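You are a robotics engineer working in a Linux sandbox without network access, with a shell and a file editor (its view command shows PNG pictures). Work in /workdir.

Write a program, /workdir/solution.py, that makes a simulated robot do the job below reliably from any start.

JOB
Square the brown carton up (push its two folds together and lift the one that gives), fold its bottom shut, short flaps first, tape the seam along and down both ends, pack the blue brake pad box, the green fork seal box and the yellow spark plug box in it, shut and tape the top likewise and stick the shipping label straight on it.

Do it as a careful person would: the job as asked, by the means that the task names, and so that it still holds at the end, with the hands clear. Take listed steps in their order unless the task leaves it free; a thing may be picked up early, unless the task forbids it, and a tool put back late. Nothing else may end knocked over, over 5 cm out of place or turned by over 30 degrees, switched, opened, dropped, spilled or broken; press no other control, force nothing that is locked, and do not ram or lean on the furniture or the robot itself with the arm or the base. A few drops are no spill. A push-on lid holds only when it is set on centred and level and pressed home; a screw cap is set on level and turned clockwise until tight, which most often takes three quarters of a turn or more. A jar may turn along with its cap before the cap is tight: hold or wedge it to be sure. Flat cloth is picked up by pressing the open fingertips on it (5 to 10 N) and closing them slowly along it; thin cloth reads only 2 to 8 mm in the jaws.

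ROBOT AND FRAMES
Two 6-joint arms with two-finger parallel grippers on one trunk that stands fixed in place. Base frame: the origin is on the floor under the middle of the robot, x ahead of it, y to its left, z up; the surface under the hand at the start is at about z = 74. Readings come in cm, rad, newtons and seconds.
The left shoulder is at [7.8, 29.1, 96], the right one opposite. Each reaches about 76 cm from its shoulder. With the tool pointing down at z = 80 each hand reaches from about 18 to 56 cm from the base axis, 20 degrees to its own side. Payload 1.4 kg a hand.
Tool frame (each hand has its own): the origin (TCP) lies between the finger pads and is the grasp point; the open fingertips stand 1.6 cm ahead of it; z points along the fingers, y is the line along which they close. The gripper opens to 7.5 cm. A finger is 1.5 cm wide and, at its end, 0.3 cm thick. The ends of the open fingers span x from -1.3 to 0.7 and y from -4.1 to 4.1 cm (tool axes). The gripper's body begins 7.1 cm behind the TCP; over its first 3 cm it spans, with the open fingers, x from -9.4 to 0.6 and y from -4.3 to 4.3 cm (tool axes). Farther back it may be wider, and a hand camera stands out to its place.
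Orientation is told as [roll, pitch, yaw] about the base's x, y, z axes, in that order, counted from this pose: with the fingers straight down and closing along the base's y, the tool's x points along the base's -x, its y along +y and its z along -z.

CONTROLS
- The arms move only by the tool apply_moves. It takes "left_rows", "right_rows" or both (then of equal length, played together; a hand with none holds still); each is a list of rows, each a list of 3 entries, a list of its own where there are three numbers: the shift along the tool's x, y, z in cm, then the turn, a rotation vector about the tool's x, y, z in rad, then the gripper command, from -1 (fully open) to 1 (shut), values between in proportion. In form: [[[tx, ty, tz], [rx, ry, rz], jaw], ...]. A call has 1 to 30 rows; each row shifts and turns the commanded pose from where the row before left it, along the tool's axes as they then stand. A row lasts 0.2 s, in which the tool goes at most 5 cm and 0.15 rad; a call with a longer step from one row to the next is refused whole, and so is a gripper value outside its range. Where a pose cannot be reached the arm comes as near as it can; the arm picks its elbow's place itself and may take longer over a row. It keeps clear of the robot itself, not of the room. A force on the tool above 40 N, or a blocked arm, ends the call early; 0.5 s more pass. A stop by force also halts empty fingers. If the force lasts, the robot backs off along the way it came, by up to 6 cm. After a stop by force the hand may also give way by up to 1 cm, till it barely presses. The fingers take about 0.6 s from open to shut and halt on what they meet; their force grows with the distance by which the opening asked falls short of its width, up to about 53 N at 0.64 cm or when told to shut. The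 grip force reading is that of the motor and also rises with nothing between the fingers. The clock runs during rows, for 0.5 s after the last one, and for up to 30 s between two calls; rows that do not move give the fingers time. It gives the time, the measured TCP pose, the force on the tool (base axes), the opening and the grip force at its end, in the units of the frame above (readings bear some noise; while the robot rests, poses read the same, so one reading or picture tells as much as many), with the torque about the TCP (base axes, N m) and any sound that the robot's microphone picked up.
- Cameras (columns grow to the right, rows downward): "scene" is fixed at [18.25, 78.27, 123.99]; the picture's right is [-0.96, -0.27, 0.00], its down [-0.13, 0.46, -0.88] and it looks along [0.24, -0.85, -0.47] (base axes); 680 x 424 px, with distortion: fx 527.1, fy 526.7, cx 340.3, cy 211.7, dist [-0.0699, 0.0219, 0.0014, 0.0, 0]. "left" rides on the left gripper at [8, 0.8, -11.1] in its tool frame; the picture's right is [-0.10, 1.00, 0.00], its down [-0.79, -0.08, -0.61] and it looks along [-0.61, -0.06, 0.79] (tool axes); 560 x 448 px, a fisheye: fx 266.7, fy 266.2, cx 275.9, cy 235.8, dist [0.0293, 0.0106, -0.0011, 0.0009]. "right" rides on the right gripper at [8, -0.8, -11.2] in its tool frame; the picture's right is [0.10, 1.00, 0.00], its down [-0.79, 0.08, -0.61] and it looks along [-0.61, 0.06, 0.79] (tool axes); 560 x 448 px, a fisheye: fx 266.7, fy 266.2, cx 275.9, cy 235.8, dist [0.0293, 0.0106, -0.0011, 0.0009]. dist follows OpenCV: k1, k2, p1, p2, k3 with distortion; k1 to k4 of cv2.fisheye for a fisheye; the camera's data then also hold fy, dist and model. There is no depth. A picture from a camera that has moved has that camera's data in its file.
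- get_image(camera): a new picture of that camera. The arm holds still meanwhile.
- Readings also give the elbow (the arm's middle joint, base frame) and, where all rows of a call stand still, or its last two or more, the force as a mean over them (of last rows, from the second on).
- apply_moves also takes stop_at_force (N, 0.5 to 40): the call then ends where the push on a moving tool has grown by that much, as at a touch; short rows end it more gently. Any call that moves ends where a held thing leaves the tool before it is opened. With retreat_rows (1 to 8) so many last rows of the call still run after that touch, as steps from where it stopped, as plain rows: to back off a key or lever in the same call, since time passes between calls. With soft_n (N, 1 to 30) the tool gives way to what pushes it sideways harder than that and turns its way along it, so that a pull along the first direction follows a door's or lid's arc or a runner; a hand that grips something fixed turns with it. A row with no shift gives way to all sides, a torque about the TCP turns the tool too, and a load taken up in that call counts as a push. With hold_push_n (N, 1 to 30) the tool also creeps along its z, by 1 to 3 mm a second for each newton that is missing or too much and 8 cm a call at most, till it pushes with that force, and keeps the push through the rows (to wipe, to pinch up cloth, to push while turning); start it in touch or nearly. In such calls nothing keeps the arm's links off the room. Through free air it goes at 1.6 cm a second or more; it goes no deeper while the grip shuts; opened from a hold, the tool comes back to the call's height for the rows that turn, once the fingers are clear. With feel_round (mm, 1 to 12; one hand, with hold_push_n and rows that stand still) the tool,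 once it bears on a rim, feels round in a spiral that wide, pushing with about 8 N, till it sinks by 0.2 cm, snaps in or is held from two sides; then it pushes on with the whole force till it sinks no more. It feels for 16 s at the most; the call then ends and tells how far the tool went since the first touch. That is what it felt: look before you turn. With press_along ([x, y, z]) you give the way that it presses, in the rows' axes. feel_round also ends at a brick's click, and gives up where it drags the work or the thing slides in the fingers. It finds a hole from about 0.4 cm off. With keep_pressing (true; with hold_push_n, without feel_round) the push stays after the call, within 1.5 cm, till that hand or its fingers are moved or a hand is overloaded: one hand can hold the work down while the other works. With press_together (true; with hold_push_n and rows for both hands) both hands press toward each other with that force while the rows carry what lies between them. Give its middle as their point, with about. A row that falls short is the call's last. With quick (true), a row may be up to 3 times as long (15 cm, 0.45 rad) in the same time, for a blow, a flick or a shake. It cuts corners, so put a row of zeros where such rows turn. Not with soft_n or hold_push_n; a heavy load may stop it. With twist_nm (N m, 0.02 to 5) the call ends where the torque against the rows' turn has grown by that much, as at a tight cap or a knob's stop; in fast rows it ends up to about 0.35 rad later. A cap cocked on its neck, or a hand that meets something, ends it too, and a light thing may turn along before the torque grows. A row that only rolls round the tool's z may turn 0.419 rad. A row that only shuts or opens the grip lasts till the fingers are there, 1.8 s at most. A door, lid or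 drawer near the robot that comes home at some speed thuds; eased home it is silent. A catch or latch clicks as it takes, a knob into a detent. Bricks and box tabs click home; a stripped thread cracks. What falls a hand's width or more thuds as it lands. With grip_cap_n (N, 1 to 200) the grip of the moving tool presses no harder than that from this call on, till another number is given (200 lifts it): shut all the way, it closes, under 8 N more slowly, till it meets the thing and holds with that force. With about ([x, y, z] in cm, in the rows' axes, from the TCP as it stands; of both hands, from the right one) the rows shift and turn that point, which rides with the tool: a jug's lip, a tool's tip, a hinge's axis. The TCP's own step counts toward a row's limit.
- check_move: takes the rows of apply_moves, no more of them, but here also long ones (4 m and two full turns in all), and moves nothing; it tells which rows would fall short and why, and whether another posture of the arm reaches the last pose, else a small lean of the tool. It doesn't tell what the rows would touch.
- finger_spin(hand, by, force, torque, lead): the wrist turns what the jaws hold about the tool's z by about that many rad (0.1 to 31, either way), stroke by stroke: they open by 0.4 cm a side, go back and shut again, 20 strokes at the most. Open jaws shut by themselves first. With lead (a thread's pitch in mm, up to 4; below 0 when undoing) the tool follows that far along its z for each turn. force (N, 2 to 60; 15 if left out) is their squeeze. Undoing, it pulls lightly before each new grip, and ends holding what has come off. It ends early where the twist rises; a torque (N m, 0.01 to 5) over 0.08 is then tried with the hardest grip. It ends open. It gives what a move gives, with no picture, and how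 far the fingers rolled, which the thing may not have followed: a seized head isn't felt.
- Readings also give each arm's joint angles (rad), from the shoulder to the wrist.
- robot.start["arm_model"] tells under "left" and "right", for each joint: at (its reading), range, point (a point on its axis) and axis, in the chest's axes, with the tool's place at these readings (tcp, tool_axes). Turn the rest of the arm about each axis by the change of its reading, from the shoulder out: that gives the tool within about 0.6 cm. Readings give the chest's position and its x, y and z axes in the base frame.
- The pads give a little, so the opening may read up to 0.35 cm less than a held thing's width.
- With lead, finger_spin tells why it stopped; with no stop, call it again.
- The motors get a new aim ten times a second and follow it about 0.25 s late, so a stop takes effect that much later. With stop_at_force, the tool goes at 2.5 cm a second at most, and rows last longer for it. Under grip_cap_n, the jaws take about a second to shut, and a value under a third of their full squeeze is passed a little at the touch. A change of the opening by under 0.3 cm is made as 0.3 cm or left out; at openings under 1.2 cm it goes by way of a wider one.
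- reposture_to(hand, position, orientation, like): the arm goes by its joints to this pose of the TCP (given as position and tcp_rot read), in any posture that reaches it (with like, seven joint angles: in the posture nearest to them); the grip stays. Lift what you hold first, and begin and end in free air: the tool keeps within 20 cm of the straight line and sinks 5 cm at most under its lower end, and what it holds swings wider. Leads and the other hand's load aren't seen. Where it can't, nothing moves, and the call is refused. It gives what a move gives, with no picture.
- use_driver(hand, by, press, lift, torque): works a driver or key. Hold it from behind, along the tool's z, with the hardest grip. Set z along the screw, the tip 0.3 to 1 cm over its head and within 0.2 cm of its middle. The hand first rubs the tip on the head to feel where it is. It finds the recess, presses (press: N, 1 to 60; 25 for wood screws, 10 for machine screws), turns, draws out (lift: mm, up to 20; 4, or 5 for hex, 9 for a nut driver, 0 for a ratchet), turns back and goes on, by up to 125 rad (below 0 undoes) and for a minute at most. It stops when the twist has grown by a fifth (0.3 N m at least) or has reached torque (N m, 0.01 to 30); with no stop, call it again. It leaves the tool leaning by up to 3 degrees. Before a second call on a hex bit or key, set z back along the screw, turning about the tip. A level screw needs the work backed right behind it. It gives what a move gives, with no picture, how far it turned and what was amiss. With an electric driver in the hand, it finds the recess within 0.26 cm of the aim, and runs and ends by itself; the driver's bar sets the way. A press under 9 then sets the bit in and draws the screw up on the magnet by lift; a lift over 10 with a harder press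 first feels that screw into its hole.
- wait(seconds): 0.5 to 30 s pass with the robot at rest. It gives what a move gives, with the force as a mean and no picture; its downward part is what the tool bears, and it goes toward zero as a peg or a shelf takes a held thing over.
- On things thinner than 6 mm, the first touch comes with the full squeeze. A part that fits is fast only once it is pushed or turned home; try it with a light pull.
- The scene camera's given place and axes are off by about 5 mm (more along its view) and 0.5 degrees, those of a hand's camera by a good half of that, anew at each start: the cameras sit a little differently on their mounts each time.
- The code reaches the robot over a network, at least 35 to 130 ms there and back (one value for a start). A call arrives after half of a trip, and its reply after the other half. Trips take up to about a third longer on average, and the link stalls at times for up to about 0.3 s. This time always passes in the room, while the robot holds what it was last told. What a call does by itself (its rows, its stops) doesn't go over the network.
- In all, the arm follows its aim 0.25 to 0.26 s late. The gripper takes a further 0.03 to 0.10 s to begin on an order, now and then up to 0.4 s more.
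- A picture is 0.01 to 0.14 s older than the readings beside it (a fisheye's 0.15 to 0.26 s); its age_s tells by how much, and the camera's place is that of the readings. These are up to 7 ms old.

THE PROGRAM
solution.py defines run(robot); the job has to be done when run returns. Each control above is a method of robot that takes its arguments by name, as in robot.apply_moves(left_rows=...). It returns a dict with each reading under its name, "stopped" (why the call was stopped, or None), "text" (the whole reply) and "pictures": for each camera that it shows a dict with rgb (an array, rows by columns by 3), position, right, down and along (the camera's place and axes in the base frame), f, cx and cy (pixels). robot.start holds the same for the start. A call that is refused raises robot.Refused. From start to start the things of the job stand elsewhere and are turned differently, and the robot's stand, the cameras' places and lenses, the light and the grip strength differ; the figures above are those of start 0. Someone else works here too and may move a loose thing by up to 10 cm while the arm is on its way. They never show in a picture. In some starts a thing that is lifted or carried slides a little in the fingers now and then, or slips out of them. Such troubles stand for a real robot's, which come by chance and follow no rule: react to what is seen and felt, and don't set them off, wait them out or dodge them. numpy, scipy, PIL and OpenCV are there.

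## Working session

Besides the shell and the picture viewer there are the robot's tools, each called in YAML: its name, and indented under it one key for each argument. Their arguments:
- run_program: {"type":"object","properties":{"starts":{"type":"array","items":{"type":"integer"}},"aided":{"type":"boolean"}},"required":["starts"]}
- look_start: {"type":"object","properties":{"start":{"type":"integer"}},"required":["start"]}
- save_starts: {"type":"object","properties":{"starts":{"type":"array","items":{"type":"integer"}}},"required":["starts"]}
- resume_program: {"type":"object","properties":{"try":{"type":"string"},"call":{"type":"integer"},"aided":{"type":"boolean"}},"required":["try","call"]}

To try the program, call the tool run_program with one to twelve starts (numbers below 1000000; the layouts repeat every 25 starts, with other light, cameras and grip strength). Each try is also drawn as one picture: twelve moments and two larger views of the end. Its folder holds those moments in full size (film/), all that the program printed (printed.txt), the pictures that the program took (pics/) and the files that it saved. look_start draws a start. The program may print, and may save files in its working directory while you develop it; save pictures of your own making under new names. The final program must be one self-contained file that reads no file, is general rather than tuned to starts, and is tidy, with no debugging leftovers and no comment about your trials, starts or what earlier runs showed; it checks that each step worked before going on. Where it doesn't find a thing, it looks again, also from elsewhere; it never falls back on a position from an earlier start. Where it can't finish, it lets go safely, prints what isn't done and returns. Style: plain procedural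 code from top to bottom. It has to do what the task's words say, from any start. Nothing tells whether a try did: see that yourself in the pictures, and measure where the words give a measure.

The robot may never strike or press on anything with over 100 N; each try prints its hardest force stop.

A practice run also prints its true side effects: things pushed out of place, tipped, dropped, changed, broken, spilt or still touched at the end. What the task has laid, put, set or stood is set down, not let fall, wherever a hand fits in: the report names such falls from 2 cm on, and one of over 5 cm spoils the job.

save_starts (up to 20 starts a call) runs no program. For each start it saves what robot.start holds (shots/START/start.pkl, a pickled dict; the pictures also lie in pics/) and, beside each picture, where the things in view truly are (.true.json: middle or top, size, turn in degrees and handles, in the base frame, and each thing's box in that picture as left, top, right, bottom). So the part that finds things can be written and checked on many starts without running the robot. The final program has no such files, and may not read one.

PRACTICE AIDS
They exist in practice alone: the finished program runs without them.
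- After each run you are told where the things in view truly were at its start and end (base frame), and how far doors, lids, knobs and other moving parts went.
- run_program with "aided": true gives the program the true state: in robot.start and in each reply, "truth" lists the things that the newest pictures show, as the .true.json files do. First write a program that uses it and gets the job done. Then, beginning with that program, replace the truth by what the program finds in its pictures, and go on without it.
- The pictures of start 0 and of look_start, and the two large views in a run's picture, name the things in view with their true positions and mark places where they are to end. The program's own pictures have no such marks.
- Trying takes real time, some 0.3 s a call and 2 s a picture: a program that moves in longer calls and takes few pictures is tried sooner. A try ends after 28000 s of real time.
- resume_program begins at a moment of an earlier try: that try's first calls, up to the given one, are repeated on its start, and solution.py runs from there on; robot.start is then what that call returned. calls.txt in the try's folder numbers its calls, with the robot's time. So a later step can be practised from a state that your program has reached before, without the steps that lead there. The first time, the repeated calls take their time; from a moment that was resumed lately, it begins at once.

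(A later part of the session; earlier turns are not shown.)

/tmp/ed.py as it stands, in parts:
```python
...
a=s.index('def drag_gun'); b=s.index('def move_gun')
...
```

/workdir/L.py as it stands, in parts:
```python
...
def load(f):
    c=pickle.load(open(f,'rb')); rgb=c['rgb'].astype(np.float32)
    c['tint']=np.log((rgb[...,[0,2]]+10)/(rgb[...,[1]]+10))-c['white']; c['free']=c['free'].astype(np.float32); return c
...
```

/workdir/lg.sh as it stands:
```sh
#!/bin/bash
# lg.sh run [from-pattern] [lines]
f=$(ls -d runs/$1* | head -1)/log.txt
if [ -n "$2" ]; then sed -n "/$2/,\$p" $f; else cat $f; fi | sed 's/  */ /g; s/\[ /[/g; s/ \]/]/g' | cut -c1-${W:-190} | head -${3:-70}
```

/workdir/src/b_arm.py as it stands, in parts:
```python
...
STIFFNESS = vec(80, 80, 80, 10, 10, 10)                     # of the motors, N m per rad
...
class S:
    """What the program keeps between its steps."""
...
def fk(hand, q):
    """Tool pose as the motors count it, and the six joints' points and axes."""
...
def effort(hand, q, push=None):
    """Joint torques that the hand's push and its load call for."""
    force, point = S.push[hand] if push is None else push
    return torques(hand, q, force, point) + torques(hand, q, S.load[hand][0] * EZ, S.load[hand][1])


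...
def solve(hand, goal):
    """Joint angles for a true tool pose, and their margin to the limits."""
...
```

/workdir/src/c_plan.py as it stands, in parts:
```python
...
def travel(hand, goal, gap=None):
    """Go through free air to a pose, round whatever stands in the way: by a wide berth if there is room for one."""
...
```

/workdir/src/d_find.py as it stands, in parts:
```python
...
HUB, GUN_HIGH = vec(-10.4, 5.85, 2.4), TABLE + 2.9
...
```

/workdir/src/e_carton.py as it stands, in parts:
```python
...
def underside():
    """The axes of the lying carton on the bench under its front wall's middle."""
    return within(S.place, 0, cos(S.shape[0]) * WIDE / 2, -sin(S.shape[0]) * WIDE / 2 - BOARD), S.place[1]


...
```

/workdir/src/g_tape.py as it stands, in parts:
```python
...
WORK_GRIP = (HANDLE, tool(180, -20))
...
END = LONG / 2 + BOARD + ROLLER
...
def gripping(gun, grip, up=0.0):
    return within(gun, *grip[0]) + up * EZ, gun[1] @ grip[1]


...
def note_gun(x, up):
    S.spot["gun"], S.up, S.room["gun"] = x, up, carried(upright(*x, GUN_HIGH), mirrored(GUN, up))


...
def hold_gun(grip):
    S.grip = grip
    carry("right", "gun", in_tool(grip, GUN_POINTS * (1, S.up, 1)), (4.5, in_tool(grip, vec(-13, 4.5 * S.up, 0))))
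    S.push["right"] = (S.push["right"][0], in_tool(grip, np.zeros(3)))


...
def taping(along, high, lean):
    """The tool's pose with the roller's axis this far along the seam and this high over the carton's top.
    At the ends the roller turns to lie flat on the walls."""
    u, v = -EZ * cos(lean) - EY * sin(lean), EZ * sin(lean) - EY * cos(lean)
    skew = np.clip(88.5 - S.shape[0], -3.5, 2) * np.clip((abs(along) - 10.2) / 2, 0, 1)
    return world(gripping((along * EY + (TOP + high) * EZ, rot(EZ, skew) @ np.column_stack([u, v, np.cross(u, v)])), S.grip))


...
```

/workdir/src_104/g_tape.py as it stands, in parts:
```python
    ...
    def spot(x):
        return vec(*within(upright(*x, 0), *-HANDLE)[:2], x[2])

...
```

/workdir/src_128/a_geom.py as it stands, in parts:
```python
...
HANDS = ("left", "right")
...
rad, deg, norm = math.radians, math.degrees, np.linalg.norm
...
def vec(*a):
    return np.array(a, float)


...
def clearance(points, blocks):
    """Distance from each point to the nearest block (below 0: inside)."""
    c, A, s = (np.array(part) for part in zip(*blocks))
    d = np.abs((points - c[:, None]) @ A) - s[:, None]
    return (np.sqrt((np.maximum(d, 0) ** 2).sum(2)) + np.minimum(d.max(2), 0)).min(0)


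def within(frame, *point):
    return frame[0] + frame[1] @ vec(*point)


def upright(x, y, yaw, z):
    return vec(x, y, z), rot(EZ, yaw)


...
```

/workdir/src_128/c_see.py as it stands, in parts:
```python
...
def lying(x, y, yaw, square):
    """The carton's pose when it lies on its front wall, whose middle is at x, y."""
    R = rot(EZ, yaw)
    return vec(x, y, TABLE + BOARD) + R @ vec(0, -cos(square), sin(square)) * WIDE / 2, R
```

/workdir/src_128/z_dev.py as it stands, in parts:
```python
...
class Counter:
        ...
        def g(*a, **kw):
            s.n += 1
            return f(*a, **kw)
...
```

View /workdir/v/a.png

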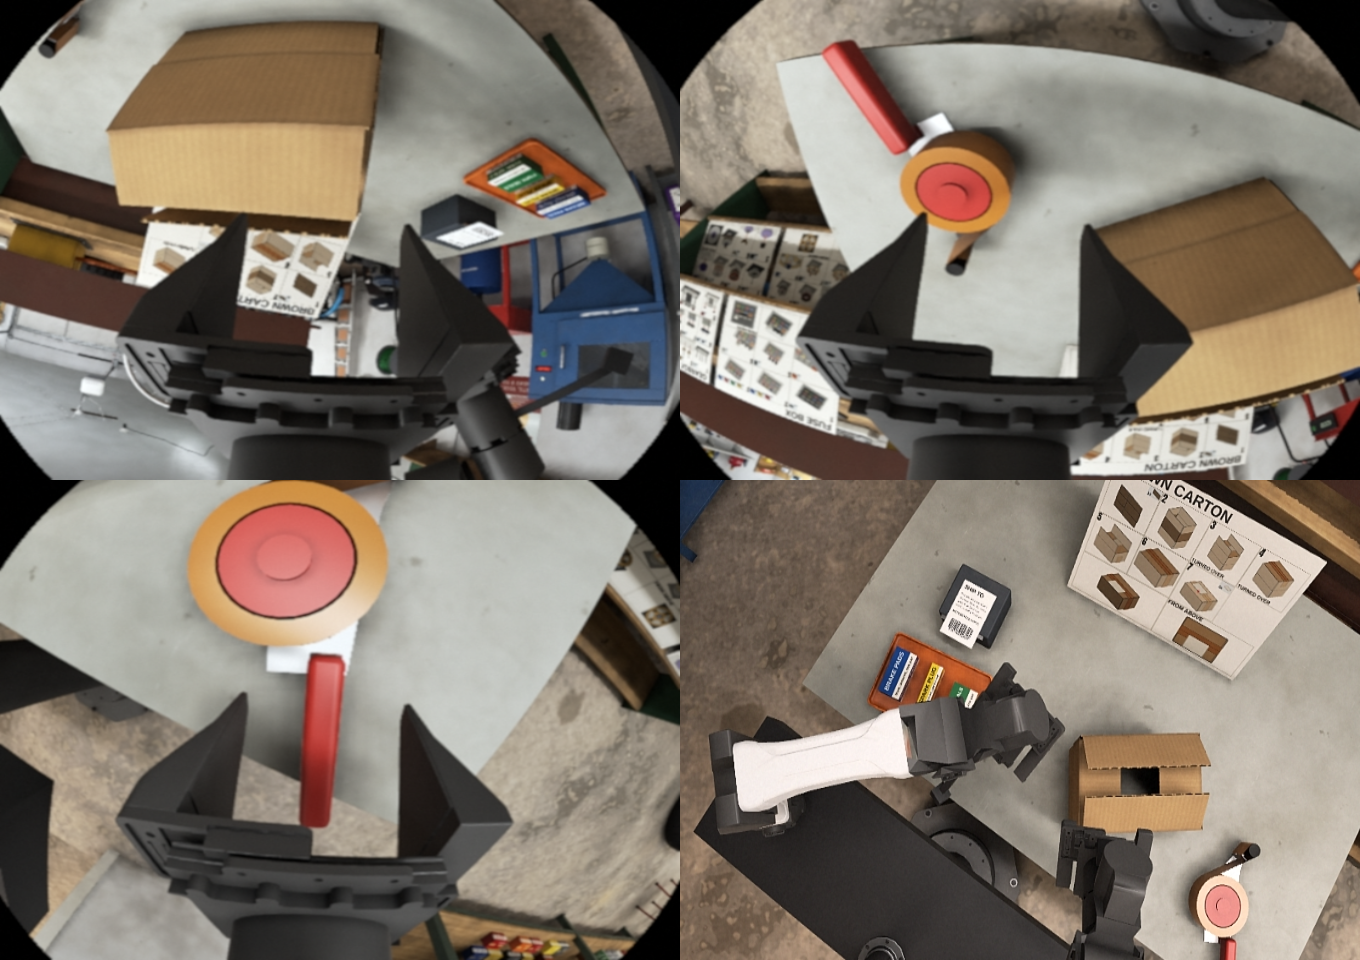

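```bash
cd /workdir; ./lg.sh 140_start603 "checkpoint folded" 60
```

```text
checkpoint folded call 405
== tape 5.8
carton [0.01 -0.01 0.01 92.1 48.04 45.72] [0.98 0.53 0.88] [0.98 0.92 1.] err [-0.17 0.41 0.] spread 0.03 sq 87.9
gun 1 [60.2 -59.96 28.43] 0.74 0.77 0.96
gun again [-0.16 -0.04 0.15] 0.7804878048780488
gun #427 [41.8, -27.1, 86.6] -52.0 90 bb=47 fb=46 lb=95 rb=92 bt=1 lw=88 R[41.7 -66.5 78.3] e[-0. -0.2 -0.] F[0 0 -6] g2.2 d4.3/5
 !! 429 ['0.9/2', '3.9/13'] heard: thud | stopped in row 7 (right hand): the held thing left the tool; the commanded pose is now the measured one
regain left True 0.0/0
regain right True 0.0/0
TROUBLE a move was stopped in row 7 (right hand): the held thing left the tool; the commanded pose is now the measured one
== tape 5.8
carton [-1.03 1.33 -2.81 92.62 48.19 47.34] [0.88 0.48 0.99] [0.98 0.93 0.99] err [-0.15 0.41 0.] spread 0.02 sq 87.4
gun 1 [49.05 -36.72 140.21] 0.81 0.35 0.0
gun -1 [83.96 -66.86 -42.54] 0.81 0.6 0.31
turn over [51.26 -56.44 111.17 45.41 -7.92 -29.51 20.96] 0.6985281060370048
gun again [0. 0. 0.] 0.0
TROUBLE the tape gun has moved
== tape 5.8
carton [0.1 0.03 0.09 92.79 48.15 45.39] [0.87 0.88 0.87] [0.98 0.93 0.98] err [-0.05 0.44 0.] spread 0.03 sq 87.4
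gun 1 [81.47 -37.02 95.57] 0.57 0.72 0.96
gun 1 [71.68 -29.43 114.6] 0.38 0.1 0.0
gun -1 [67.48 -32.99 111.39] 0.38 0.26 0.0
gun 1 [73.47 -37.5 115.72] 0.43 0.13 0.26
gun -1 [66.26 -41.75 118.94] 0.43 0.41 0.47
gun 1 [81.36 -36.99 95.64] 0.75 0.82 0.95
take 0 [-56.63 -0.09 -36.08] -7.567750463031113
take 180 [-75.97 -0.08 -36.01] -6.818105953243783
take 0 [-56.63 -0.09 -36.08] -7.567750463031113
take 180 [-75.97 -0.08 -36.01] -6.818105953243783
take 0 [-53.3 -0.14 -36.01] -7.666768685168794
take 180 [-75.97 -0.08 -36.01] -6.818105953243783
take 0 [-23.46 0.47 -36.08] -10.424234909109447
take 180 [-44.96 -0.02 -36.] -10.190710170778484
drag [-21.86 62.46 161.22] -1.1608143424376636
TROUBLE there is no room to take the tape gun
== tape 5.8
carton [0.02 0.01 -0.01 92.78 48.06 45.03] [0.88 0.69 0.9] [0.97 0.92 0.99] err [-0.03 0.45 0.] spread 0.03 sq 87.4
gun 1 [72.06 -29.02 113.65] 0.36 0.12 0.0
gun -1 [67.85 -32.07 109.91] 0.36 0.32 0.0
gun 1 [73.72 -37.44 115.7] 0.4 0.13 0.35
gun -1 [66.14 -42.13 121.09] 0.4 0.44 0.45
gun 1 [81.34 -37.02 95.7] 0.75 0.81 0.96
gun 1 [72.01 -30.18 115.01] 0.37 0.12 0.0
gun -1 [67.77 -32.22 110.15] 0.37 0.3 0.0
gun 1 [73.42 -37.38 115.94] 0.44 0.14 0.27
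gun -1 [66.43 -41.55 118.2] 0.44 0.42 0.46
gun 1 [81.38 -36.93 95.75] 0.75 0.82 0.95
take 0 [-56.9 -0.01 -36.08] -7.581367465495365
take 180 [-75.97 -0.08 -36.01] -6.84091895448947
take 0 [-56.9 -0.01 -36.08] -7.581367465495365
take 180 [-75.97 -0.08 -36.01] -6.84091895448947
take 0 [-53.3 -0.14 -36.01] -7.6867459029066545
take 180 [-75.97 -0.08 -36.01] -6.84091895448947
take 0 [-23.47 0.44 -36.08] -10.441461249250818
take 180 [-44.96 -0.02 -36.] -10.218867533398413
drag [-21.12 62.46 160.88] -1.1541788460865832
TROUBLE there is no room to take the tape gun
FAILED taped there is no room to take the tape gun
```

```bash
cd /workdir; ./lg.sh 140_start605 "checkpoint ready" 80; cat src/e_carton.py | sed -n 1,175p
```

```text
checkpoint ready call 107
== square_up <itertools.cycle object at 0x7fc2685cf840>
carton [0.07 -0.04 0. 1.44] [1. 1. 0.96] [0.98 0.99 0.99] err [0.05 -0.12 -0.1] spread 0.07 sq 2.0
decide hold the left fold [7.2 22.03 8.05] 0.54
decide slide the carton [13.65 25.23 8.47] 1.0
decide lift the right fold [20.77 -0.78] 0.86
decide bend the walls [28. 50.] 1.0
carton [0.02 0.16 -0.03 1.43] [0.97 0.92 0.81] [0.97 0.99 0.99] err [0.07 0.03 -0.1] spread 0.07 sq 2.0
in #129 [43.3, -20.4, 74.2] -92.0 0 lw=2 L[41.3 -10.1 75.5] e[-0.1 0.4 1.3] F[-9 12 13] g0.0 d3.4/5 R[40.9 -47.3 74.5] e[-0.3 1.6 -0.1] F[2 -4 -1] g0.9 d1.5/3
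TROUBLE a finger does not come down beside the carton's fold
== square_up <itertools.cycle object at 0x7fc2685cf840>
carton [0.53 2.64 -2.73 1.19] [1. 0.98 0.95] [0.98 1. 0.99] err [0.04 -0.13 -0.12] spread 0.09 sq 2.0
decide slide the carton [35.95] 0.82
decide slide the carton [25.] 1.0
on #147 [43.9, -19.2, 74.2] -93.0 0 lw=2 L[40.4 -19.2 75.5] e[0. -0.1 -0.1] F[0 0 6] g0.0 d4.5/6 R[40. -34.7 75.6] e[0.1 0. 0.] F[-1 1 9] g0.0 d2.4/4
fetched#148 [43.6, -21.2, 74.2] -92.0 0 lw=2 L[39.9 -21.4 75.5] e[0.6 0.7 -0.2] F[-2 4 5] g0.0 d4.2/6 R[39.8 -37. 75.5] e[0.2 0.7 0.] F[-2 4 5] g0.0 d1.8/4
carton [0.27 0.77 -1.29 1.29] [1. 1. 0.97] [0.98 0.99 0.99] err [0.03 -0.11 -0.12] spread 0.09 sq 2.0
decide hold the left fold [30.08 5.69 -3.33] 0.99
decide slide the carton [37.4 9.01 -2.91] 1.0
decide lift the right fold [18. 0.] 1.0
decide bend the walls [28. 50.] 1.0
carton [-0.12 0.08 -0.33 1.5] [0.97 0.87 0.96] [0.98 0.97 1.] err [-0.07 -0.03 -0.1] spread 0.07 sq 2.0
in #170 [43.6, -20.5, 74.2] -93.0 0 lw=2 L[41.9 -9.6 74.3] e[-0. 0.3 -0.1] F[-2 10 5] g0.0 d3.6/6 R[40.8 -47.2 74.4] e[0. 0.8 -0.1] F[2 -6 1] g0.7 d2.2/4
F #171 [43.6, -20.5, 74.2] -93.0 0 lw=2 L[41.9 -9.4 74.3] e[-0. 0.4 -0.2] F[0 15 8] g0.0 d7.9/15 R[40.8 -47.2 74.3] e[0. 0.8 -0.1] F[2 -13 -1] g0.7 d5.8/13
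a6 #172 [43.6, -20.5, 74.6] -93.0 2 lw=2 L[41.9 -9.3 74.3] e[0. 0.6 -0.2] F[-2 22 6] g0.0 d13.0/26 R[40.8 -47.2 75.7] e[-0. 0.7 0.1] F[1 -18 -1] g0.7 d9.6/23
 !! 173 ['16.3/32', '11.6/28'] stopped in row 6 (left hand): the arm was blocked (hand on something outside); the commanded pose is now the measured one
regain left True 0.2/0
regain right True 0.1/0
TROUBLE a move was stopped in row 6 (left hand): the arm was blocked (hand on something outside); the commanded pose is now the measured one
== square_up <itertools.cycle object at 0x7fc2685cf840>
carton [0.46 -0.79 0.23 1.37] [1. 1. 0.97] [0.99 0.99 0.99] err [0.18 -0.02 -0.1] spread 0.07 sq 2.0
decide hold the left fold [7.11 26.49 2.79] 0.31
decide slide the carton [14.43 27.82 3.04] 1.0
decide lift the right fold [19.65 -0.02] 0.91
decide bend the walls [28. 50.] 1.0
carton [-0.07 0.05 -0.11 1.41] [0.99 0.93 0.75] [0.97 0.98 0.99] err [0.12 0.03 -0.11] spread 0.08 sq 2.0
in #202 [44.1, -20.0, 74.2] -94.0 0 lw=2 L[43. -11. 75.5] e[0.7 -0.5 1.3] F[-7 10 10] g0.0 d3.9/3 R[40.8 -46.9 74.6] e[-0.4 2.1 -0.1] F[2 -2 0] g1.3 d1.1/2
TROUBLE a finger does not come down beside the carton's fold
== square_up <itertools.cycle object at 0x7fc2685cf840>
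carton [0.23 2.4 -2.82 1.42] [1. 0.99 0.96] [0.97 0.99 0.99] err [0.17 0.04 -0.09] spread 0.07 sq 2.0
decide slide the carton [35.95] 0.82
decide slide the carton [25.] 1.0
on #222 [44.2, -19.6, 74.2] -94.0 0 lw=2 L[40.8 -19.5 75.6] e[0. -0.2 -0.1] F[1 0 7] g0.0 d4.6/6 R[39.9 -34.8 75.6] e[0. 0.1 0.] F[0 0 6] g0.0 d2.4/4
fetched#223 [43.6, -21.3, 74.2] -92.0 0 lw=2 L[40. -21.4 75.5] e[0.7 0.7 -0.2] F[-3 6 4] g0.0 d4.2/6 R[39.9 -36.9 75.6] e[0.2 0.9 0.] F[-2 2 4] g0.0 d2.0/4
carton [0.3 0.65 -1.63 1.34] [1. 1. 0.95] [0.97 0.99 0.99] err [0.01 -0.13 -0.12] spread 0.08 sq 2.0
decide hold the left fold [27.91 7.71 -3.1] 0.97
decide slide the carton [32.34 10.69 -3.02] 1.0
decide lift the right fold [18. 0.] 1.0
decide bend the walls [28. 50.] 1.0
carton [-0.08 0.1 -0.38 1.51] [0.97 0.87 1.] [0.98 0.97 0.99] err [-0.04 -0.03 -0.09] spread 0.06 sq 2.0
in #245 [43.5, -21.1, 74.2] -92.0 0 lw=2 L[41.9 -10.1 74.3] e[-0.3 -0.2 -0.1] F[-2 8 4] g0.0 d3.0/5 R[40.7 -47.8 74.5] e[-0. 0.4 -0.1] F[2 -8 1] g0.9 d2.6/4
F #246 [43.5, -21.1, 74.2] -92.0 0 lw=2 L[41.9 -10. 74.3] e[-0.2 -0.1 -0.1] F[-3 16 5] g0.0 d7.3/14 R[40.7 -47.8 74.4] e[0. 0.4 -0.1] F[2 -13 -1] g0.9 d6.2/13
a6 #247 [43.5, -21.1, 74.2] -92.0 0 lw=7 L[41.9 -9.9 74.2] e[-0.2 0.1 -0.2] F[0 21 6] g0.0 d12.5/24 R[40.6 -47.8 75.7] e[-0.1 0.4 0.1] F[1 -19 -1] g0.8 d9.8/23
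 !! 248 ['15.7/30', '11.8/28'] stopped in row 6 (left hand): the arm was blocked (hand on something outside); the commanded pose is now the measured one
regain left True 0.2/1
regain right True 0.2/0
TROUBLE a move was stopped in row 6 (left hand): the arm was blocked (hand on something outside); the commanded pose is now the measured one
== square_up <itertools.cycle object at 0x7fc2685cf840>
carton [0.29 -1.34 1.1 1.3] [0.99 1. 0.97] [0.96 0.98 0.98] err [0.15 -0.02 -0.1] spread 0.08 sq 2.0
decide hold the left fold [13.63 24.07 14.31] 0.53
decide slide the carton [14.06 24.18 14.39] 1.0
decide lift the right fold [37.01 -13.11] 1.0
decide bend the walls [28. 50.] 1.0
carton [-0.07 0.02 -0.39 1.36] [0.97 0.91 1.] [0.98 0.98 1.] err [0.09 -0.01 -0.11] spread 0.08 sq 2.0
in #275 [43.8, -21.6, 74.2] -93.0 0 lw=2 L[42.1 -10.9 75.3] e[-0. 0.2 1.1] F[-8 10 10] g0.0 d3.2/5 R[40.7 -48.5 74.6] e[-0.3 1. -0.1] F[2 -6 2] g0.7 d2.5/5
TROUBLE a finger does not come down beside the carton's fold
== square_up <itertools.cycle object at 0x7fc2685cf840>
carton [0.39 2.26 -1.22 1.33] [1. 0.99 0.93] [0.98 0.99 0.99] err [0.19 -0.01 -0.1] spread 0.08 sq 2.0
decide hold the left fold [-17.31 32.02 13.04] -0.62
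decide slide the carton [38.56] 0.37
decide slide the carton [25.] 1.0
on #294 [44.0, -20.4, 74.2] -93.0 0 lw=2 L[40.4 -20.3 75.6] e[-0.1 -0.1 -0.1] F[0 1 5] g0.0 d4.8/6 R[40.2 -35.8 75.6] e[0.1 0. 0.] F[-1 0 8] g0.0 d2.4/4
fetched#295 [46.4, -21.8, 74.2] -93.0 0 lw=2 L[42.8 -21.7 75.5] e[-0.5 0.3 -0.2] F[-5 5 6] g0.0 d4.5/6 R[42.6 -37.3 75.4] e[-1.1 0.4 -0.1] F[-5 2 8] g0.0 d1.4/2
TROUBLE there is no room to hold the left fold
FAILED square there is no room to hold the left fold


# ---------------------------------------------------------------- squaring the carton and turning it over

FAR, LEFT, NEAR, RIGHT = range(4)
STAND = (np.zeros(3), np.column_stack([EZ, EY, -EX]))
TOP = 5.3
STRAIGHT = (0, 0, 0, 0)


def world(goal):
    """A pose given from the carton's middle, with z up and y toward its left end, in the robot's frame."""
    G = rot(EZ, heading(S.place[1][:, 1]) - 90)
    return S.place[0] + G @ goal[0], G @ goal[1]


def way(*direction):
    return world((np.zeros(3), np.eye(3)))[1] @ vec(*direction)


def underside():
    """The axes of the lying carton on the bench under its front wall's middle."""
    return within(S.place, 0, cos(S.shape[0]) * WIDE / 2, -sin(S.shape[0]) * WIDE / 2 - BOARD), S.place[1]


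def fetch_flat():
    """Slide the flat carton to its place, with a fingertip of each hand on top of it."""
    start, end = lying(*underside()[0][:2], heading(S.place[1][:, 0]), 2), lying(*S.spot["flat"], 2)
    fixed, routes = surroundings("carton", "table"), {}
    for hand in HANDS:
        def pose_at(hand, x, t, up=0.0):
            place = within(between(start, end, t), -4, 8 * side_of(hand), 0.6 + up)
            return fingertips(place, EZ, tool(heading(place - (6, 30 * side_of(hand), 0)), x[0]))

        x = decide("slide the carton", lambda x: (ease(hand, pose_at(hand, x, t, up), fixed, 0, touching=True) for t in (0, 1) for up in (0, 7)), (25,), (12,))
        routes[hand] = functools.partial(pose_at, hand, x)
    high = 2 + WIDE * sin(S.shape[0])
    make_room("left", routes["left"](0, high))
    for hand in HANDS:
        approach(hand, routes[hand](0, high), 0)
    move(v=0.3, **{h: routes[h](0) for h in HANDS}, lenient=1)
    stay(*HANDS, push={h: -4 * EZ for h in HANDS}, lenient=1); th('on')
    play({h: [routes[h](t) for t in np.linspace(0, 1, 2 + steps(start, end, 0.6, 2))] for h in HANDS}, lenient=2); th('fetched')
    note_carton(end, (2, STRAIGHT, STRAIGHT))
    move(v=1, **{h: routes[h](1, high) for h in HANDS}, push={h: np.zeros(3) for h in HANDS})


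def square_up(gaps):
    """Push the two folds together, lift the right one as it gives, and bend the walls on past square so that they stay so.
    One right finger stands on the bench; the next of the gaps sets how high on the fold the other bears."""
    survey(squares=range(2, 136, 12))
    if 74 < S.shape[0] < 106:
        return
    if S.shape[0] < 20 and norm(underside()[0][:2] - S.spot["flat"][:2]) + 0.3 * abs(wrap(heading(S.place[1][:, 0]) - S.spot["flat"][2])) > 3.5:
        fetch_flat()
        survey(squares=range(2, 136, 12))
    start, gap = max(2.0, S.shape[0]), next(gaps)
    on = lambda point, R, tip: at(within(underside(), *point), underside()[1] @ R, tip)
    fixed = surroundings("carton", "table")
    near = np.interp(norm(within(underside(), 0, -26, 0)[:2] - (6, -30)), (45, 50), (2.5, 4))

    def left_pose(x, y=11.1, up=0.0):
        R = tool(0, x[0], min(x[2], 15), -x[1])
        return on((-near, y, up - 0.6 * R[2, 1]), R, vec(0.6, -0.3, 1.6))

    def right_pose(x, angle, out=0.0, up=0.0):
        R = tool(np.clip(x[1], -30, 0), x[0], -15, 30)
        return on((-near, -11.1 - out - WIDE * cos(angle), (gap + 0.6) * R[2, 1] + up + WIDE * (sin(angle) - sin(2))), R, vec(0.6, gap / 2 + 0.3, 1.6))

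    def nest_pose(x, angle, r=15.2, slid=0.0):
        Q = rot(EX, min(x[1], 90 - angle / 2))
        ridge = vec(1.5 - near, -11 - slid - r * cos(angle), 0.5 + r * sin(angle))
        return on(ridge - Q @ EZ * (0.1 + 1.5 / math.tan(rad(angle / 2))), Q @ tool(0, x[0]), vec(0.6, 0, 1.6))

    slid_to = lambda slid, angle: lying(*within(underside(), 0, -slid, 0)[:2], heading(underside()[1][:, 0]), angle)
    room = lambda slid: clearance(filled([corners(b) for b in panels(slid_to(slid, 135), 135)[3:6]], 1.5), fixed).min()
    slid = next((d for d in range(12) if room(d) > 1.8), 12)
    free = lambda hand, gap, *goals: (ease(hand, goal, fixed, gap, touching=True) for goal in goals)
    try:
        xl = decide("hold the left fold", lambda x: (e + 0.5 for e in free("left", 0, left_pose(x, 12), left_pose(x, 12, 5))), (18, 33, 15), (12, 4, 6))
        xs = decide("slide the carton", lambda x: free("left", 0, left_pose(x, 11 - slid, 1), left_pose(x, 11 - slid, 5)), xl, (15, 10, 6))
        xr = decide("lift the right fold", lambda x: free("right", gap, right_pose(x, start), right_pose(x, start, 1, 3), right_pose(x, 62)), (18, 0), (10, 10))
        xn = decide("bend the walls", lambda x: free("right", 4, nest_pose(x, 68), nest_pose(x, 72, 15.2, slid), nest_pose(x, 80, 19, slid)), (28, 50), (10, 4))
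    except Trouble:
        S.spot["flat"] = S.spot["flat"] + np.clip(vec(47, -22, 0) - S.spot["flat"], -4, 4)
        fetch_flat()
        raise
    nest = functools.partial(nest_pose, xn)
    pushes = lambda left, right: dict(left=underside()[1] @ left, right=underside()[1] @ right)
    span = lambda: norm(where("left") - where("right"))

    def lift(a, b, force):
        f = force * unit(vec(0, LONG + WIDE * cos(b), -WIDE * sin(b) * (b > 10))) + 0.5 * EZ
        play(dict(left=[left_pose(xl)], right=[right_pose(xr, t) for t in np.linspace(a, b, 7)[1:]]), pushes((0, -f[1], -5), f)); th('a%d' % b)
        if miss("right") @ underside()[1][:, 1] > 3.7 or abs(miss("left")[1]) > 2.5:
            raise Trouble("a finger slipped off the carton's fold")

    make_room("left", left_pose(xl, 12, 5))
    approach("left", left_pose(xl, 12, 4), 0)
    approach("right", right_pose(xr, start, 1, 3), gap)
    confirm()
    flat = start < 5
    move(v=1, left=left_pose(xl, 12, 1.2), right=right_pose(xr, start, 1, 1.2))
    settle(*HANDS)
    move(v=0.25, left=left_pose(xl, 12, -0.5), right=right_pose(xr, start, 1, -0.5 * flat), lenient=1)
    move(n=6, left=left_pose(xl), right=right_pose(xr, start), push=pushes((0, -5, -4), (0, 5, -2.5 * flat)), lenient=1); th('in')
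    if miss("left")[2] > 0.6:
        raise Trouble("a finger does not come down beside the carton's fold")
    if flat:
        move(n=4, left=left_pose(xl), right=right_pose(xr, start), push=pushes((0, -11, -5), (0, 11, -1))); th('F')
        wide = span()
        lift(start, 6, 17)
        lift(6, 10, 20)
        lift(10, 26, 15)
        log('span', wide - span())
        if wide - span() < 0.4:
            lift(26, start, 8)
            raise Trouble("the carton's fold does not give")
    for a, b in itertools.pairwise(sorted(t for t in {26 if flat else start, 34, 48, 62} if t >= start)):
        lift(a, b, np.interp(b, (34, 48, 62), (12, 9, 6)))
    move(n=8, right=nest(68), gap=dict(right=4.2), push=dict(right=underside()[1] @ (0, 6, -0.5))); th('nest')
    if miss("right") @ underside()[1][:, 1] < -2.2:
        raise Trouble("the fingers do not get astride the carton's fold")
    move(n=4, left=left_pose(xl, 11.0, 1), right=nest(72), gap=dict(right=3), push=pushes((0, -2, 0), (0, 1.5, -4))); th('up')
    if slid:
        shares = np.linspace(0, 1, slid + 3)
        play(dict(left=[left_pose(xl + t * (xs - xl), 11 - t * slid, 1) for t in shares], right=[nest(72, slid=t * slid) for t in shares]),
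             pushes((0, -4.5, 0), (0, 0.5, -4))); th('slid')

    def sweep(a, b, force):
        f = force * vec(0, cos(b), -sin(b)) + 1.5 * vec(0, sin(b), cos(b))
        play(dict(right=[nest(t, slid=slid) for t in np.linspace(a, b, int((b - a) / 3) + 2)[1:]]), dict(right=underside()[1] @ f)); th('a%d' % b, ['right'])

    sweep(72, 78, 8)
    move(n=3, left=left_pose(xs, 14 - slid, 5), push=dict(left=np.zeros(3)))
    S.room["carton"] = panels(slid_to(slid, 90), 90)
    travel("left", PARK["left"])
    sweep(78, 95, 8)
    sweep(95, 118, 7)
    angle = 118
    while angle < 138 and where("right", vec(0, 0, 1.0))[2] > TABLE + 11.6:
        sweep(angle, angle + 4, 6)
        angle += 4
    rest(8); th('held')
    play(dict(right=[nest(t, 15.2 + 0.06 * (angle - t), slid) for t in np.linspace(angle, 80, 18)]), dict(right=np.zeros(3)))
    move(v=2, right=nest(80, 19, slid)); th('free')
    note_carton(slid_to(slid, 86), (86, STRAIGHT, STRAIGHT))
    survey(squares=range(2, 136, 12))
    if not 74 < S.shape[0] < 106:
        raise Trouble("the carton does not stay square")


def free_place(x, y, yaw, deep):
    """x, y and heading of the carton at a place or to its right, clear of the tray and the feeder."""
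    things = S.room["tray"] + S.room["feeder"] + S.room["label"]
    room = lambda y: clearance(filled([corners((vec(x, y, TABLE), rot(EZ, yaw), vec(11.4, deep / 2, 1)))], 1.5), things).min()
    return vec(x, next((y - d for d in range(14) if room(y - d) > 2.5), y - 14), yaw)


def stood(spot, tipped=0):
    """The carton's pose at x, y and heading, tipped by an angle about its length, away from the robot."""
    along = S.place[1][:, 1]
    return resting((vec(*spot[:2], 0), rot(EZ, spot[2] - heading(along)) @ rot(along, tipped) @ S.place[1]), S.shape)


def shift_carton(end, force=8.0):
    """Clamp the carton's end walls between the hands and take it to another pose.
    It is clamped over its middle as it is to stand, so that its own weight turns it the same way as the hands do."""
    shape, up = S.shape, end[1].T @ EZ
    blocks = panels((np.zeros(3), np.eye(3)), *shape)
    middle = np.average([c for c, _, _ in blocks], axis=0, weights=[s[0] * s[1] for _, _, s in blocks])
    pivot = np.clip(middle + up * 5, -vec(3.6, 0, 5), vec(3.6, 0, 5)) * (1, 0, 1)
    turns = int(abs(S.place[1][2] @ up) < 0.7)
    n = max(4, steps(S.place, end, 1.2, 6))
```

```bash
cd /workdir; cat src/y_run.py; sed -n 175,306p src/e_carton.py; cat /tmp/mc.py | head -60
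```

```text
# ---------------------------------------------------------------- the job

def get_ready():
    """Calibrate, find the things, choose places for the carton, and set the gun down out of its way."""
    flat = S.spot["flat"] = calibrate()
    x, y = flat[:2]
    S.spot["corner"] = vec(x - 15, y - 63, 0)
    note_carton(lying(*flat, 2), (2, STRAIGHT, STRAIGHT))
    S.room["table"] = [block((x - 20, 120), (-130, 80), (60, TABLE))]
    S.room["leaflet"] = [block((x + 23, 120), (y - 35, y + 30), (TABLE, TABLE + 24))]
    S.room["unseen"] = [block((x - 20, 120), (-130, 80), (TABLE, TABLE + 8))]
    attempt(seek_tray, x - 2, y + 30)
    attempt(seek_label)
    attempt(seek_gun, x + 3, y - 39)
    del S.room["unseen"]
    S.spot["work"], S.spot["turning"] = free_place(max(46, x - 5), -23, 125, 18), free_place(max(44, x - 7), -18, 92, 25)
    S.spot["rest"] = gun_rest(flat); log('spots', *[f'{k} {S.spot[k].round()}' for k in ('work', 'turning', 'gun', 'rest')])
    attempt(move_gun, S.spot["rest"])


def turn_upright():
    attempt(tip_over, 0)
    stand_up()


def label_carton():
    attempt(stick_label)
    check_label()


def tidy_up():
    """Set down a box that is still held, put the gun back and draw the hands clear."""
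    for hand in HANDS:
        if S.thing[hand] in BOXES:
            attempt(hand_on, hand, S.thing[hand])
    if "home" in S.spot:
        travel("left", PARK["left"])
        attempt(move_gun, S.spot["home"])
    for hand in HANDS:
        attempt(travel, hand, PARK[hand])


JOB = [("find the things", get_ready),
       ("square the carton up", lambda: attempt(square_up, itertools.cycle((1.0, 0.7, 1.3)), tries=6)),
       ("stand it on its top", stand_up),
       ("fold its bottom shut", lambda: fold_flaps(152)),
       ("tape its bottom", lambda: attempt(tape, 5.8)),
       ("turn it upright", turn_upright),
       *((f"pack the {name} box", functools.partial(attempt, pack, name)) for name in BOXES),
       ("fold its top shut", lambda: fold_flaps(148)),
       ("tape its top", lambda: attempt(tape, 4.9)),
       ("stick the label on", label_carton)]


def run(robot):
    begin(robot)
    for k, (_, step) in enumerate(JOB):
        try:
            step()
        except (Trouble, robot.Refused) as trouble:
            print(f"Stopped, as {trouble}. Not done:", ", ".join(what for what, _ in JOB[k:]))
            let_go()
            break
    try:
        tidy_up()
    except (Trouble, robot.Refused) as trouble:
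        print(f"Stopped, as {trouble}. Not done: put the tape gun back and draw the hands clear")

    def stages():
        """The carton's poses: it is lifted to clear the bench as it turns, and sinks only at the last."""
        places = [shifted(resting(between(S.place, end, t), shape), EZ) for t in np.linspace(0, 1, n + 1)]
        heights = [within(place, *pivot)[2] for place in places]
        return [S.place] + [shifted(place, vec(-4 * turns * k / n, 0, max(heights[:k + 2]) - heights[k])) for k, place in enumerate(places)] + [end]

    places = stages()
    normal = lambda hand, k: places[k][1][:, 1] * side_of(hand)

    def pose_at(hand, x, k, rolled, off=0.0):
        s, out = side_of(hand), normal(hand, k)
        R = tool(heading(s * out) - 90, x[0] - x[1] * rolled, x[2], -s * x[3])
        return fingertips(within(places[k], *pivot) + out * (LONG / 2 + BOARD + off - pivot[2] / math.tan(rad(shape[0])) * s), out, R, OPEN)

    routes, fixed = {}, surroundings("carton")
    for hand in HANDS:
        def judge(x):
            yield (x[1] - 40) / 35 if turns else 2 - abs(x[1]) / 8
            for k, rolled, off in ((-1, 1, 3), (0, 0, 3), (-2, 1, 0), (0, 0, 0), (-1, 0.2, 3), (n // 2, 0.3, 0), (-2, 0.2, 0)):
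                yield ease(hand, pose_at(hand, x, k, rolled, off), fixed + panels(places[k], *shape), OPEN, touching=True)
        routes[hand] = functools.partial(pose_at, hand, decide("clamp the carton", judge, (68, 75, 0, 25) if turns else (35, 0, 0, 25), (15, 20, 15, 10)))
    force = min(norm(bearable(h, routes[h](k, -k), -force * normal(h, k))) for h in HANDS for k in (0, -1))
    squeeze = lambda k, f: {h: -f * normal(h, k) + 0.5 * EZ * (k not in (0, -1)) for h in HANDS}
    both = lambda *where: {h: routes[h](*where) for h in HANDS}
    make_room("left", routes["left"](0, 0, 3))
    for hand in HANDS:
        approach(hand, routes[hand](0, 0, 3), OPEN, foremost(normal(hand, 0), routes[hand](0, 0)[1], OPEN))
    confirm()
    places = stages()
    move(v=1, **both(0, 0, 0.6))
    settle(*HANDS)
    move(v=0.3, n=4, **both(0, 0), push=squeeze(0, force), lenient=2); th('clamp'); log('force', force)
    play({h: line(routes[h](0, 0), routes[h](1, 0), 2) + [routes[h](k + 1, 0.6 * k / n) for k in range(1, n + 1)] for h in HANDS},
         squeeze(-2, force), lenient=2); th('over')
    note_carton(end, shape)
    rolled = 0.6
    for _ in range(3 * turns):
        rest(1)
        wanted = np.clip(rolled - find_swing(places[-2], within(places[-2], *pivot)) / 65, 0.2, 1)
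        if abs(wanted - rolled) < 0.1:
            break
        play({h: [routes[h](-2, t) for t in np.linspace(rolled, wanted, 9)[1:]] for h in HANDS}, lenient=2); th('turned')
        rolled = wanted
    move(v=0.5, **both(-1, rolled), push=squeeze(-1, force), lenient=2); th('down')
    move(n=4, **both(-1, rolled, 0.4), push=squeeze(-1, 0))
    move(v=1, **both(-1, rolled, 3)); th('free')


def tip_over(wanted):
    """Give the carton a quarter turn, which leaves its x pointing as wanted: up (1), down (-1) or level (0)."""
    if abs(S.place[1][2, 0] - wanted) > 0.5:
        before = S.place
        try:
            survey()
            shift_carton(stood(S.spot["turning"], 90))
            survey()
        except Trouble:
            let_go()
            if S.place is not before and abs(S.place[1][2, 0] - wanted) < 0.5:
                note_carton(resting((S.place[0], rot(S.place[1][:, 1], -90) @ S.place[1]), S.shape), S.shape)
            raise


def stand_up():
    """Turn the lying carton onto the end that points away from the robot; from then on its x points up."""
    attempt(tip_over, -1)
    note_carton((S.place[0], S.place[1] @ rot(EY, 180)), (180 - S.shape[0], S.shape[2], S.shape[1]))


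def on_flap(blocks, flap, x, up=0.0):
    """The pose for pinching an upper flap's edge: the pitch along the flap, and how far along from its middle."""
    c, A, _ = blocks[3 * flap + 2]
    u, along = A[:, 0], A[:, 1] * (-1 if flap == LEFT else 1)
    return c + (FLAP / 2 - 1.5 + up) * u + x[1] * along, np.column_stack([along, np.cross(u, along), u]) @ tool(0, x[0])


def plan_pinch(hand, flap, stages, seed, bounds, beside=None):
    """How a hand can keep pinching a flap while the carton goes through stages, each given by its blocks."""
    fixed = surroundings("carton")

    def judge(x):
        yield min(x[1] - min(bounds), max(bounds) - x[1]) / 2
        for blocks, up in [(stages[0], 4), (stages[-1], 4)] + [(blocks, 0) for blocks in stages]:
            yield ease(hand, on_flap(blocks, flap, x, up), fixed + blocks[:3 * flap + 2] + blocks[3 * flap + 3:], 3.0, beside and beside(blocks), True)

    return decide("pinch a flap", judge, (seed, np.mean(bounds)), (25, 2))


def pinch_flap(hand, goal, force=25):
    move(v=1, **{hand: goal})
    settle(hand)
    if not shut(hand, force, 0.12, 0.8):
        raise Trouble("a flap is not between the fingers")


def carry_open(end):
    """Pinch the near and the right flap, and by them take the carton to another pose and square it."""
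    def stage(t, lift=0.0):
        return panels(shifted(between(S.place, end, t), lift * EZ), S.shape[0] + t * (90 - S.shape[0]), *S.shape[1:])

    stages = [stage(t) for t in (0, 0.5, 1)]
    xl = plan_pinch("left", NEAR, stages, 35, (-9.5, -4))
    xr = plan_pinch("right", RIGHT, stages, 15, (0, 6.5), lambda blocks: figure("left", on_flap(blocks, NEAR, xl), 3.0))
    poses = lambda t, lift=0.0, up=0.0: dict(left=on_flap(stage(t, lift), NEAR, xl, up), right=on_flap(stage(t, lift), RIGHT, xr, up))
    make_room("left", poses(0, up=4)["left"])
    for hand in HANDS:
        approach(hand, poses(0, up=4)[hand], 3.5)
    confirm()
    for hand in HANDS:
        pinch_flap(hand, poses(0)[hand])
    th('pinch')
    path = [poses(0, 0.6)] + [poses(t, 1.2) for t in np.linspace(0, 1, 2 + steps(S.place, end, 0.8, 2.5))] + [poses(1, 0.7)]
    play({hand: [both[hand] for both in path] for hand in HANDS}); th('over')
    note_carton(end, (90, *S.shape[1:]))
    settle(*HANDS); th('set')
    move(v=0.3, **poses(1)); th('down')
    stay(*HANDS, gap=dict(left=3.0, right=3.0))
    move(v=1, **poses(1, up=4)); th('free')


def to_work(loose=()):
    """Look at the standing carton, and take it to its place for work if it is not there or not square."""
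    work = S.spot["work"]
    survey(loose)
    for _ in range(3):
        pinchable = abs(S.shape[2][NEAR]) < 20 and S.shape[2][RIGHT] < 30
        astray = norm(S.place[0][:2] - work[:2]) > 3 or abs(wrap(heading(S.place[1][:, 1]) - work[2])) > 9
        if not (astray or pinchable and floppy(S.shape) and abs(S.shape[0] - 90) > 3):
            return
        (carry_open if pinchable else shift_carton)(stood(work))
        survey(loose)
exec(open('/workdir/L.py').read())
import sys, time
def log(*a): pass
def th(*a): pass
runs=sorted(glob.glob('/workdir/runs/128_*/ck_folded.pkl'))
rng=np.random.default_rng(int(sys.argv[1]))
class Done(Exception): pass
ev=[]
def travel(*a,**k): pass
approach=move=let_go=travel
def grasp_gun(*a):
    raise Done
def take_gun(g): pass
def put_gun(x): ev.append('put'); note_gun(x,S.up)
_drag=drag_gun
def drag_gun():
    r=_drag()
    if r: ev.append('drag')
    return r
_choose=choose
last=[]
def choose(*a,**k):
    r=_choose(*a,**k); last.append(r); return r
t0=time.time()
while time.time()-t0<300:
    f=runs[rng.integers(len(runs))]; n,st,_=pickle.load(open(f,'rb'))
    for k,v in st.items(): setattr(S,k,v)
    S.last={'left_finger_gap':7.5,'right_finger_gap':7.5}; S.aim['left']=PARK['left']
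    note_carton(upright(*S.spot['work'],TABLE),S.shape)
    while True:
        up=rng.choice([1,-1]); c=vec(rng.uniform(36,62),rng.uniform(-72,-42)); yaw=rng.uniform(0,360)
        x=vec(*within(upright(*c,yaw,0),11,-5*up,0)[:2],yaw)
        if gun_room(x,surroundings('gun','table'),up)>0.3: break
    note_gun(x,up); ev.clear(); res='no'
    try:
        for k in range(7):
            if S.up<0:
                try: turn_gun_over()
                except Done:
                    xx=max(last[-3:],key=lambda f:f[1])[0]; ev.append('turn'); note_gun(handle_at(xx[:3]),1)
            elif min(ease("right", gripping(upright(*S.spot["gun"], GUN_HIGH), WORK_GRIP, u), surroundings("gun"), OPEN) for u in (0, 6)) < -0.3:
                shift_gun(S.spot['rest'],*spare_places(95,-70))
            else: res='ok'; break
    except Trouble as t: res=str(t)
    print(f[18:26],up,c.round(),round(yaw),ev,res,flush=True)
```

```bash
cd /workdir; cat > /tmp/t600b.py <<'E'
exec(open('L.py').read())
import time
def lead(hand,q):
    return norm(fk(hand,q+effort(hand,q)/STIFFNESS)[0]-fk(hand,q)[0])
for f in sorted(glob.glob('runs/140_*/ck_*folded.pkl')):
    n,st,extra=pickle.load(open(f,'rb'))
    for k,v in st.items(): setattr(S,k,v)
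    S.last={h+'_finger_gap':2.2 for h in HANDS}
    note_gun(S.spot['rest'],1)
    del S.room['gun']; hold_gun(WORK_GRIP); S.gap['right']=0
    S.aim['right']=gripping(upright(*S.spot['gun'],GUN_HIGH),WORK_GRIP,3)
    goal=taping(-END-4,-5.8 if 'top' not in f else -4.9,0)
    def play(paths,**k):
        global P
        P=paths['right']
    def regain(*a): pass
    t=time.time()
    try: travel('right',goal)
    except Trouble as e: print(f,e); continue
    L=[lead('right',solve('right',g)[0]) for g in P]
    print(f[9:],len(P),'lead %.1f %.1f %.1f'%(L[0],max(L),L[-1]),'z max %.0f'%max(g[0][2] for g in P), 'end',goal[0].round(),'%.1fs'%(time.time()-t))
for q in ([-0.91,0.39,1.73,0.02,1.14,0.83],[-0.87,0.36,1.7,-0.1,1.11,0.7],[-0.83,0.32,1.66,-0.21,1.08,0.56]): print(lead('right',vec(*q)))
E
python3 /tmp/t600b.py
```

```text
start600/ck_folded.pkl 35 lead 2.1 5.7 3.8 z max 126 end [ 56. -40. 106.] 0.3s
start601/ck_folded.pkl 36 lead 2.5 4.6 3.5 z max 106 end [ 57. -39. 106.] 0.2s
start601/ck_topfolded.pkl 37 lead 2.5 4.6 3.3 z max 100 end [ 56. -38.  99.] 0.2s
start603/ck_folded.pkl 37 lead 2.8 5.0 3.8 z max 106 end [ 60. -38. 106.] 0.2s
start609/ck_folded.pkl 36 lead 2.5 4.7 3.7 z max 106 end [ 57. -39. 106.] 0.2s
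start609/ck_topfolded.pkl 41 lead 2.4 3.6 3.6 z max 99 end [ 56. -39.  99.] 0.3s
start613/ck_folded.pkl 37 lead 2.7 4.7 3.6 z max 106 end [ 59. -37. 106.] 0.2s
start613/ck_topfolded.pkl 36 lead 2.7 4.7 3.6 z max 101 end [ 56. -39.  99.] 0.2s
start616/ck_folded.pkl 40 lead 2.4 3.4 3.4 z max 106 end [ 58. -39. 106.] 0.2s
start616/ck_topfolded.pkl 42 lead 2.4 3.3 3.3 z max 99 end [ 56. -39.  99.] 0.3s
start618/ck_folded.pkl 51 lead 2.4 4.0 3.4 z max 108 end [ 58. -39. 106.] 0.5s
start618/ck_topfolded.pkl 45 lead 2.5 4.4 3.4 z max 130 end [ 56. -39.  99.] 0.3s
start619/ck_folded.pkl 37 lead 2.7 4.5 3.4 z max 106 end [ 57. -38. 106.] 0.2s
start619/ck_topfolded.pkl 37 lead 2.7 4.5 3.3 z max 102 end [ 56. -39.  99.] 0.2s
start620/ck_folded.pkl 36 lead 2.5 4.7 3.8 z max 106 end [ 54. -39. 106.] 0.2s
start620/ck_topfolded.pkl 36 lead 2.5 4.7 3.7 z max 100 end [ 56. -38.  99.] 0.2s
start621/ck_folded.pkl 39 lead 2.7 5.3 3.7 z max 136 end [ 59. -38. 106.] 0.4s
start621/ck_topfolded.pkl 32 lead 2.8 4.1 3.6 z max 137 end [ 58. -39.  99.] 0.3s
start622/ck_folded.pkl 36 lead 2.7 4.7 3.6 z max 106 end [ 58. -37. 106.] 0.2s
start622/ck_topfolded.pkl 36 lead 2.7 4.7 3.5 z max 101 end [ 56. -39.  99.] 0.2s
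3.7198190505677946
4.132359278167231
4.575503775823519
```

```bash
cd /workdir; cat > /tmp/t605.py <<'E'
exec(open('L.py').read())
seen={}
for f in sorted(glob.glob('runs/1[0-4]*/ck_ready.pkl')):
    s=int(f.split('start')[1].split('/')[0]); seen[s%25]=f
for k,f in sorted(seen.items()):
    n,st,extra=pickle.load(open(f,'rb'))
    for kk,v in st.items(): setattr(S,kk,v)
    base=lying(*S.spot['flat'],2)
    P=np.array([within(base,x,18.5,0) for x in (-4,-2,0)])
    und=underside()
    P=np.array([within(und,x,11.1,0.5) for x in (-8,-6,-4,-2)])
    L=open(f.replace('ck_ready.pkl','log.txt')).read()
    d=re.findall(r'decide hold the left fold (.*)',L); a=re.findall(r'a10 .*? (d[\d./]+)',L)
    print(k,f[5:17],S.spot['flat'].round(),'tray %.1f'%clearance(P,S.room['tray']).min(),'feeder %.1f'%clearance(P,S.room['feeder']).min(),d[0] if d else '',a[:1],len(d))
E
python3 /tmp/t605.py
```

```text
0 140_start600 [42. -7.  0.] tray 4.3 feeder 15.4 [14.94 31.79 14.62] 1.0 ['d8.9/18'] 1
1 140_start601 [ 48. -12.  -0.] tray 6.1 feeder 12.9 [14.94 31.79 14.62] 1.0 ['d9.0/17'] 1
2 128_start402 [ 52. -22.   1.] tray 2.2 feeder 10.0 [ 9.   21.12 15.1 ] 1.0 ['d10.9/21'] 1
3 140_start603 [ 53. -15.  -0.] tray 6.5 feeder 13.0 [14.94 31.79 14.62] 1.0 ['d9.5/16'] 1
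4 128_start404 [ 53. -21.   0.] tray 13.9 feeder 10.0 [18. 33. 15.] 1.0 ['d10.0/18'] 1
5 140_start605 [ 43. -22.  -0.] tray 1.6 feeder 9.2 [ 7.2  22.03  8.05] 0.54 [] 6
6 128_start406 [ 53. -27.  -1.] tray 4.0 feeder 10.5 [17.92 30.82 14.87] 1.0 ['d10.9/19'] 1
7 128_start407 [ 53. -17.  -0.] tray 12.3 feeder 10.1 [22.19 33.04 15.05] 1.0 ['d9.4/17'] 1
8 128_start408 [ 47. -22.   0.] tray 6.4 feeder 14.2 [16.24 31.38 14.95] 1.0 ['d9.6/18'] 1
9 140_start609 [ 47. -12.  -0.] tray 4.2 feeder 15.0 [16.97 31.16 14.94] 1.0 ['d8.5/17'] 1
10 128_start410 [ 46. -22.  -0.] tray 4.2 feeder 12.6 [16.47 31.31 15.29] 1.0 ['d9.9/18'] 1
11 128_start411 [ 43. -22.   0.] tray 3.9 feeder 11.9 [20.12 30.13 14.24] 1.0 ['d10.3/20'] 1
12 128_start412 [47. -7.  0.] tray 4.7 feeder 12.1 [28.5  27.08 12.91] 1.0 ['d9.5/19'] 1
13 140_start613 [ 47. -17.  -0.] tray 6.1 feeder 13.1 [16.24 31.38 14.95] 1.0 ['d9.6/18'] 1
14 128_start414 [ 52. -20.  -3.] tray 10.8 feeder 15.8 [18. 33. 15.] 1.0 ['d9.8/16'] 1
15 128_start415 [ 53. -12.  -0.] tray 4.9 feeder 9.6 [27.08 27.33 14.56] 1.0 ['d10.3/19'] 1
16 140_start616 [ 48. -10.  -2.] tray 3.4 feeder 13.0 [15.61 31.57 14.91] 1.0 ['d8.2/16'] 1
17 128_start417 [ 48. -27.  -0.] tray 19.1 feeder 8.9 [21.25 32.99 15.02] 1.0 ['d10.4/19'] 1
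18 140_start618 [48. -7. -0.] tray 6.1 feeder 9.0 [21.39 29.69 14.33] 1.0 ['d9.6/20'] 1
19 140_start619 [ 47. -21.  -1.] tray 8.9 feeder 11.9 [17.25 31.48 15.02] 1.0 ['d9.8/18'] 1
20 140_start620 [ 47. -12.  -0.] tray 12.1 feeder 8.5 [37.3  30.16 15.91] 1.0 ['d10.4/21'] 1
21 140_start621 [ 53. -15.   1.] tray 11.5 feeder 12.5 [18. 33. 15.] 1.0 ['d9.2/16'] 1
22 140_start622 [ 48. -18.  -1.] tray 7.7 feeder 16.3 [15.03 31.91 14.58] 1.0 ['d9.6/18'] 1
23 126_start323 [49. -7.  0.] tray 6.6 feeder 12.3 [14.94 31.79 14.62] 1.0 ['d9.0/18'] 1
24 126_start324 [ 43. -11.   1.] tray 2.4 feeder 16.7 [10.96 21.78 12.03] 1.0 ['d10.2/21'] 1
```

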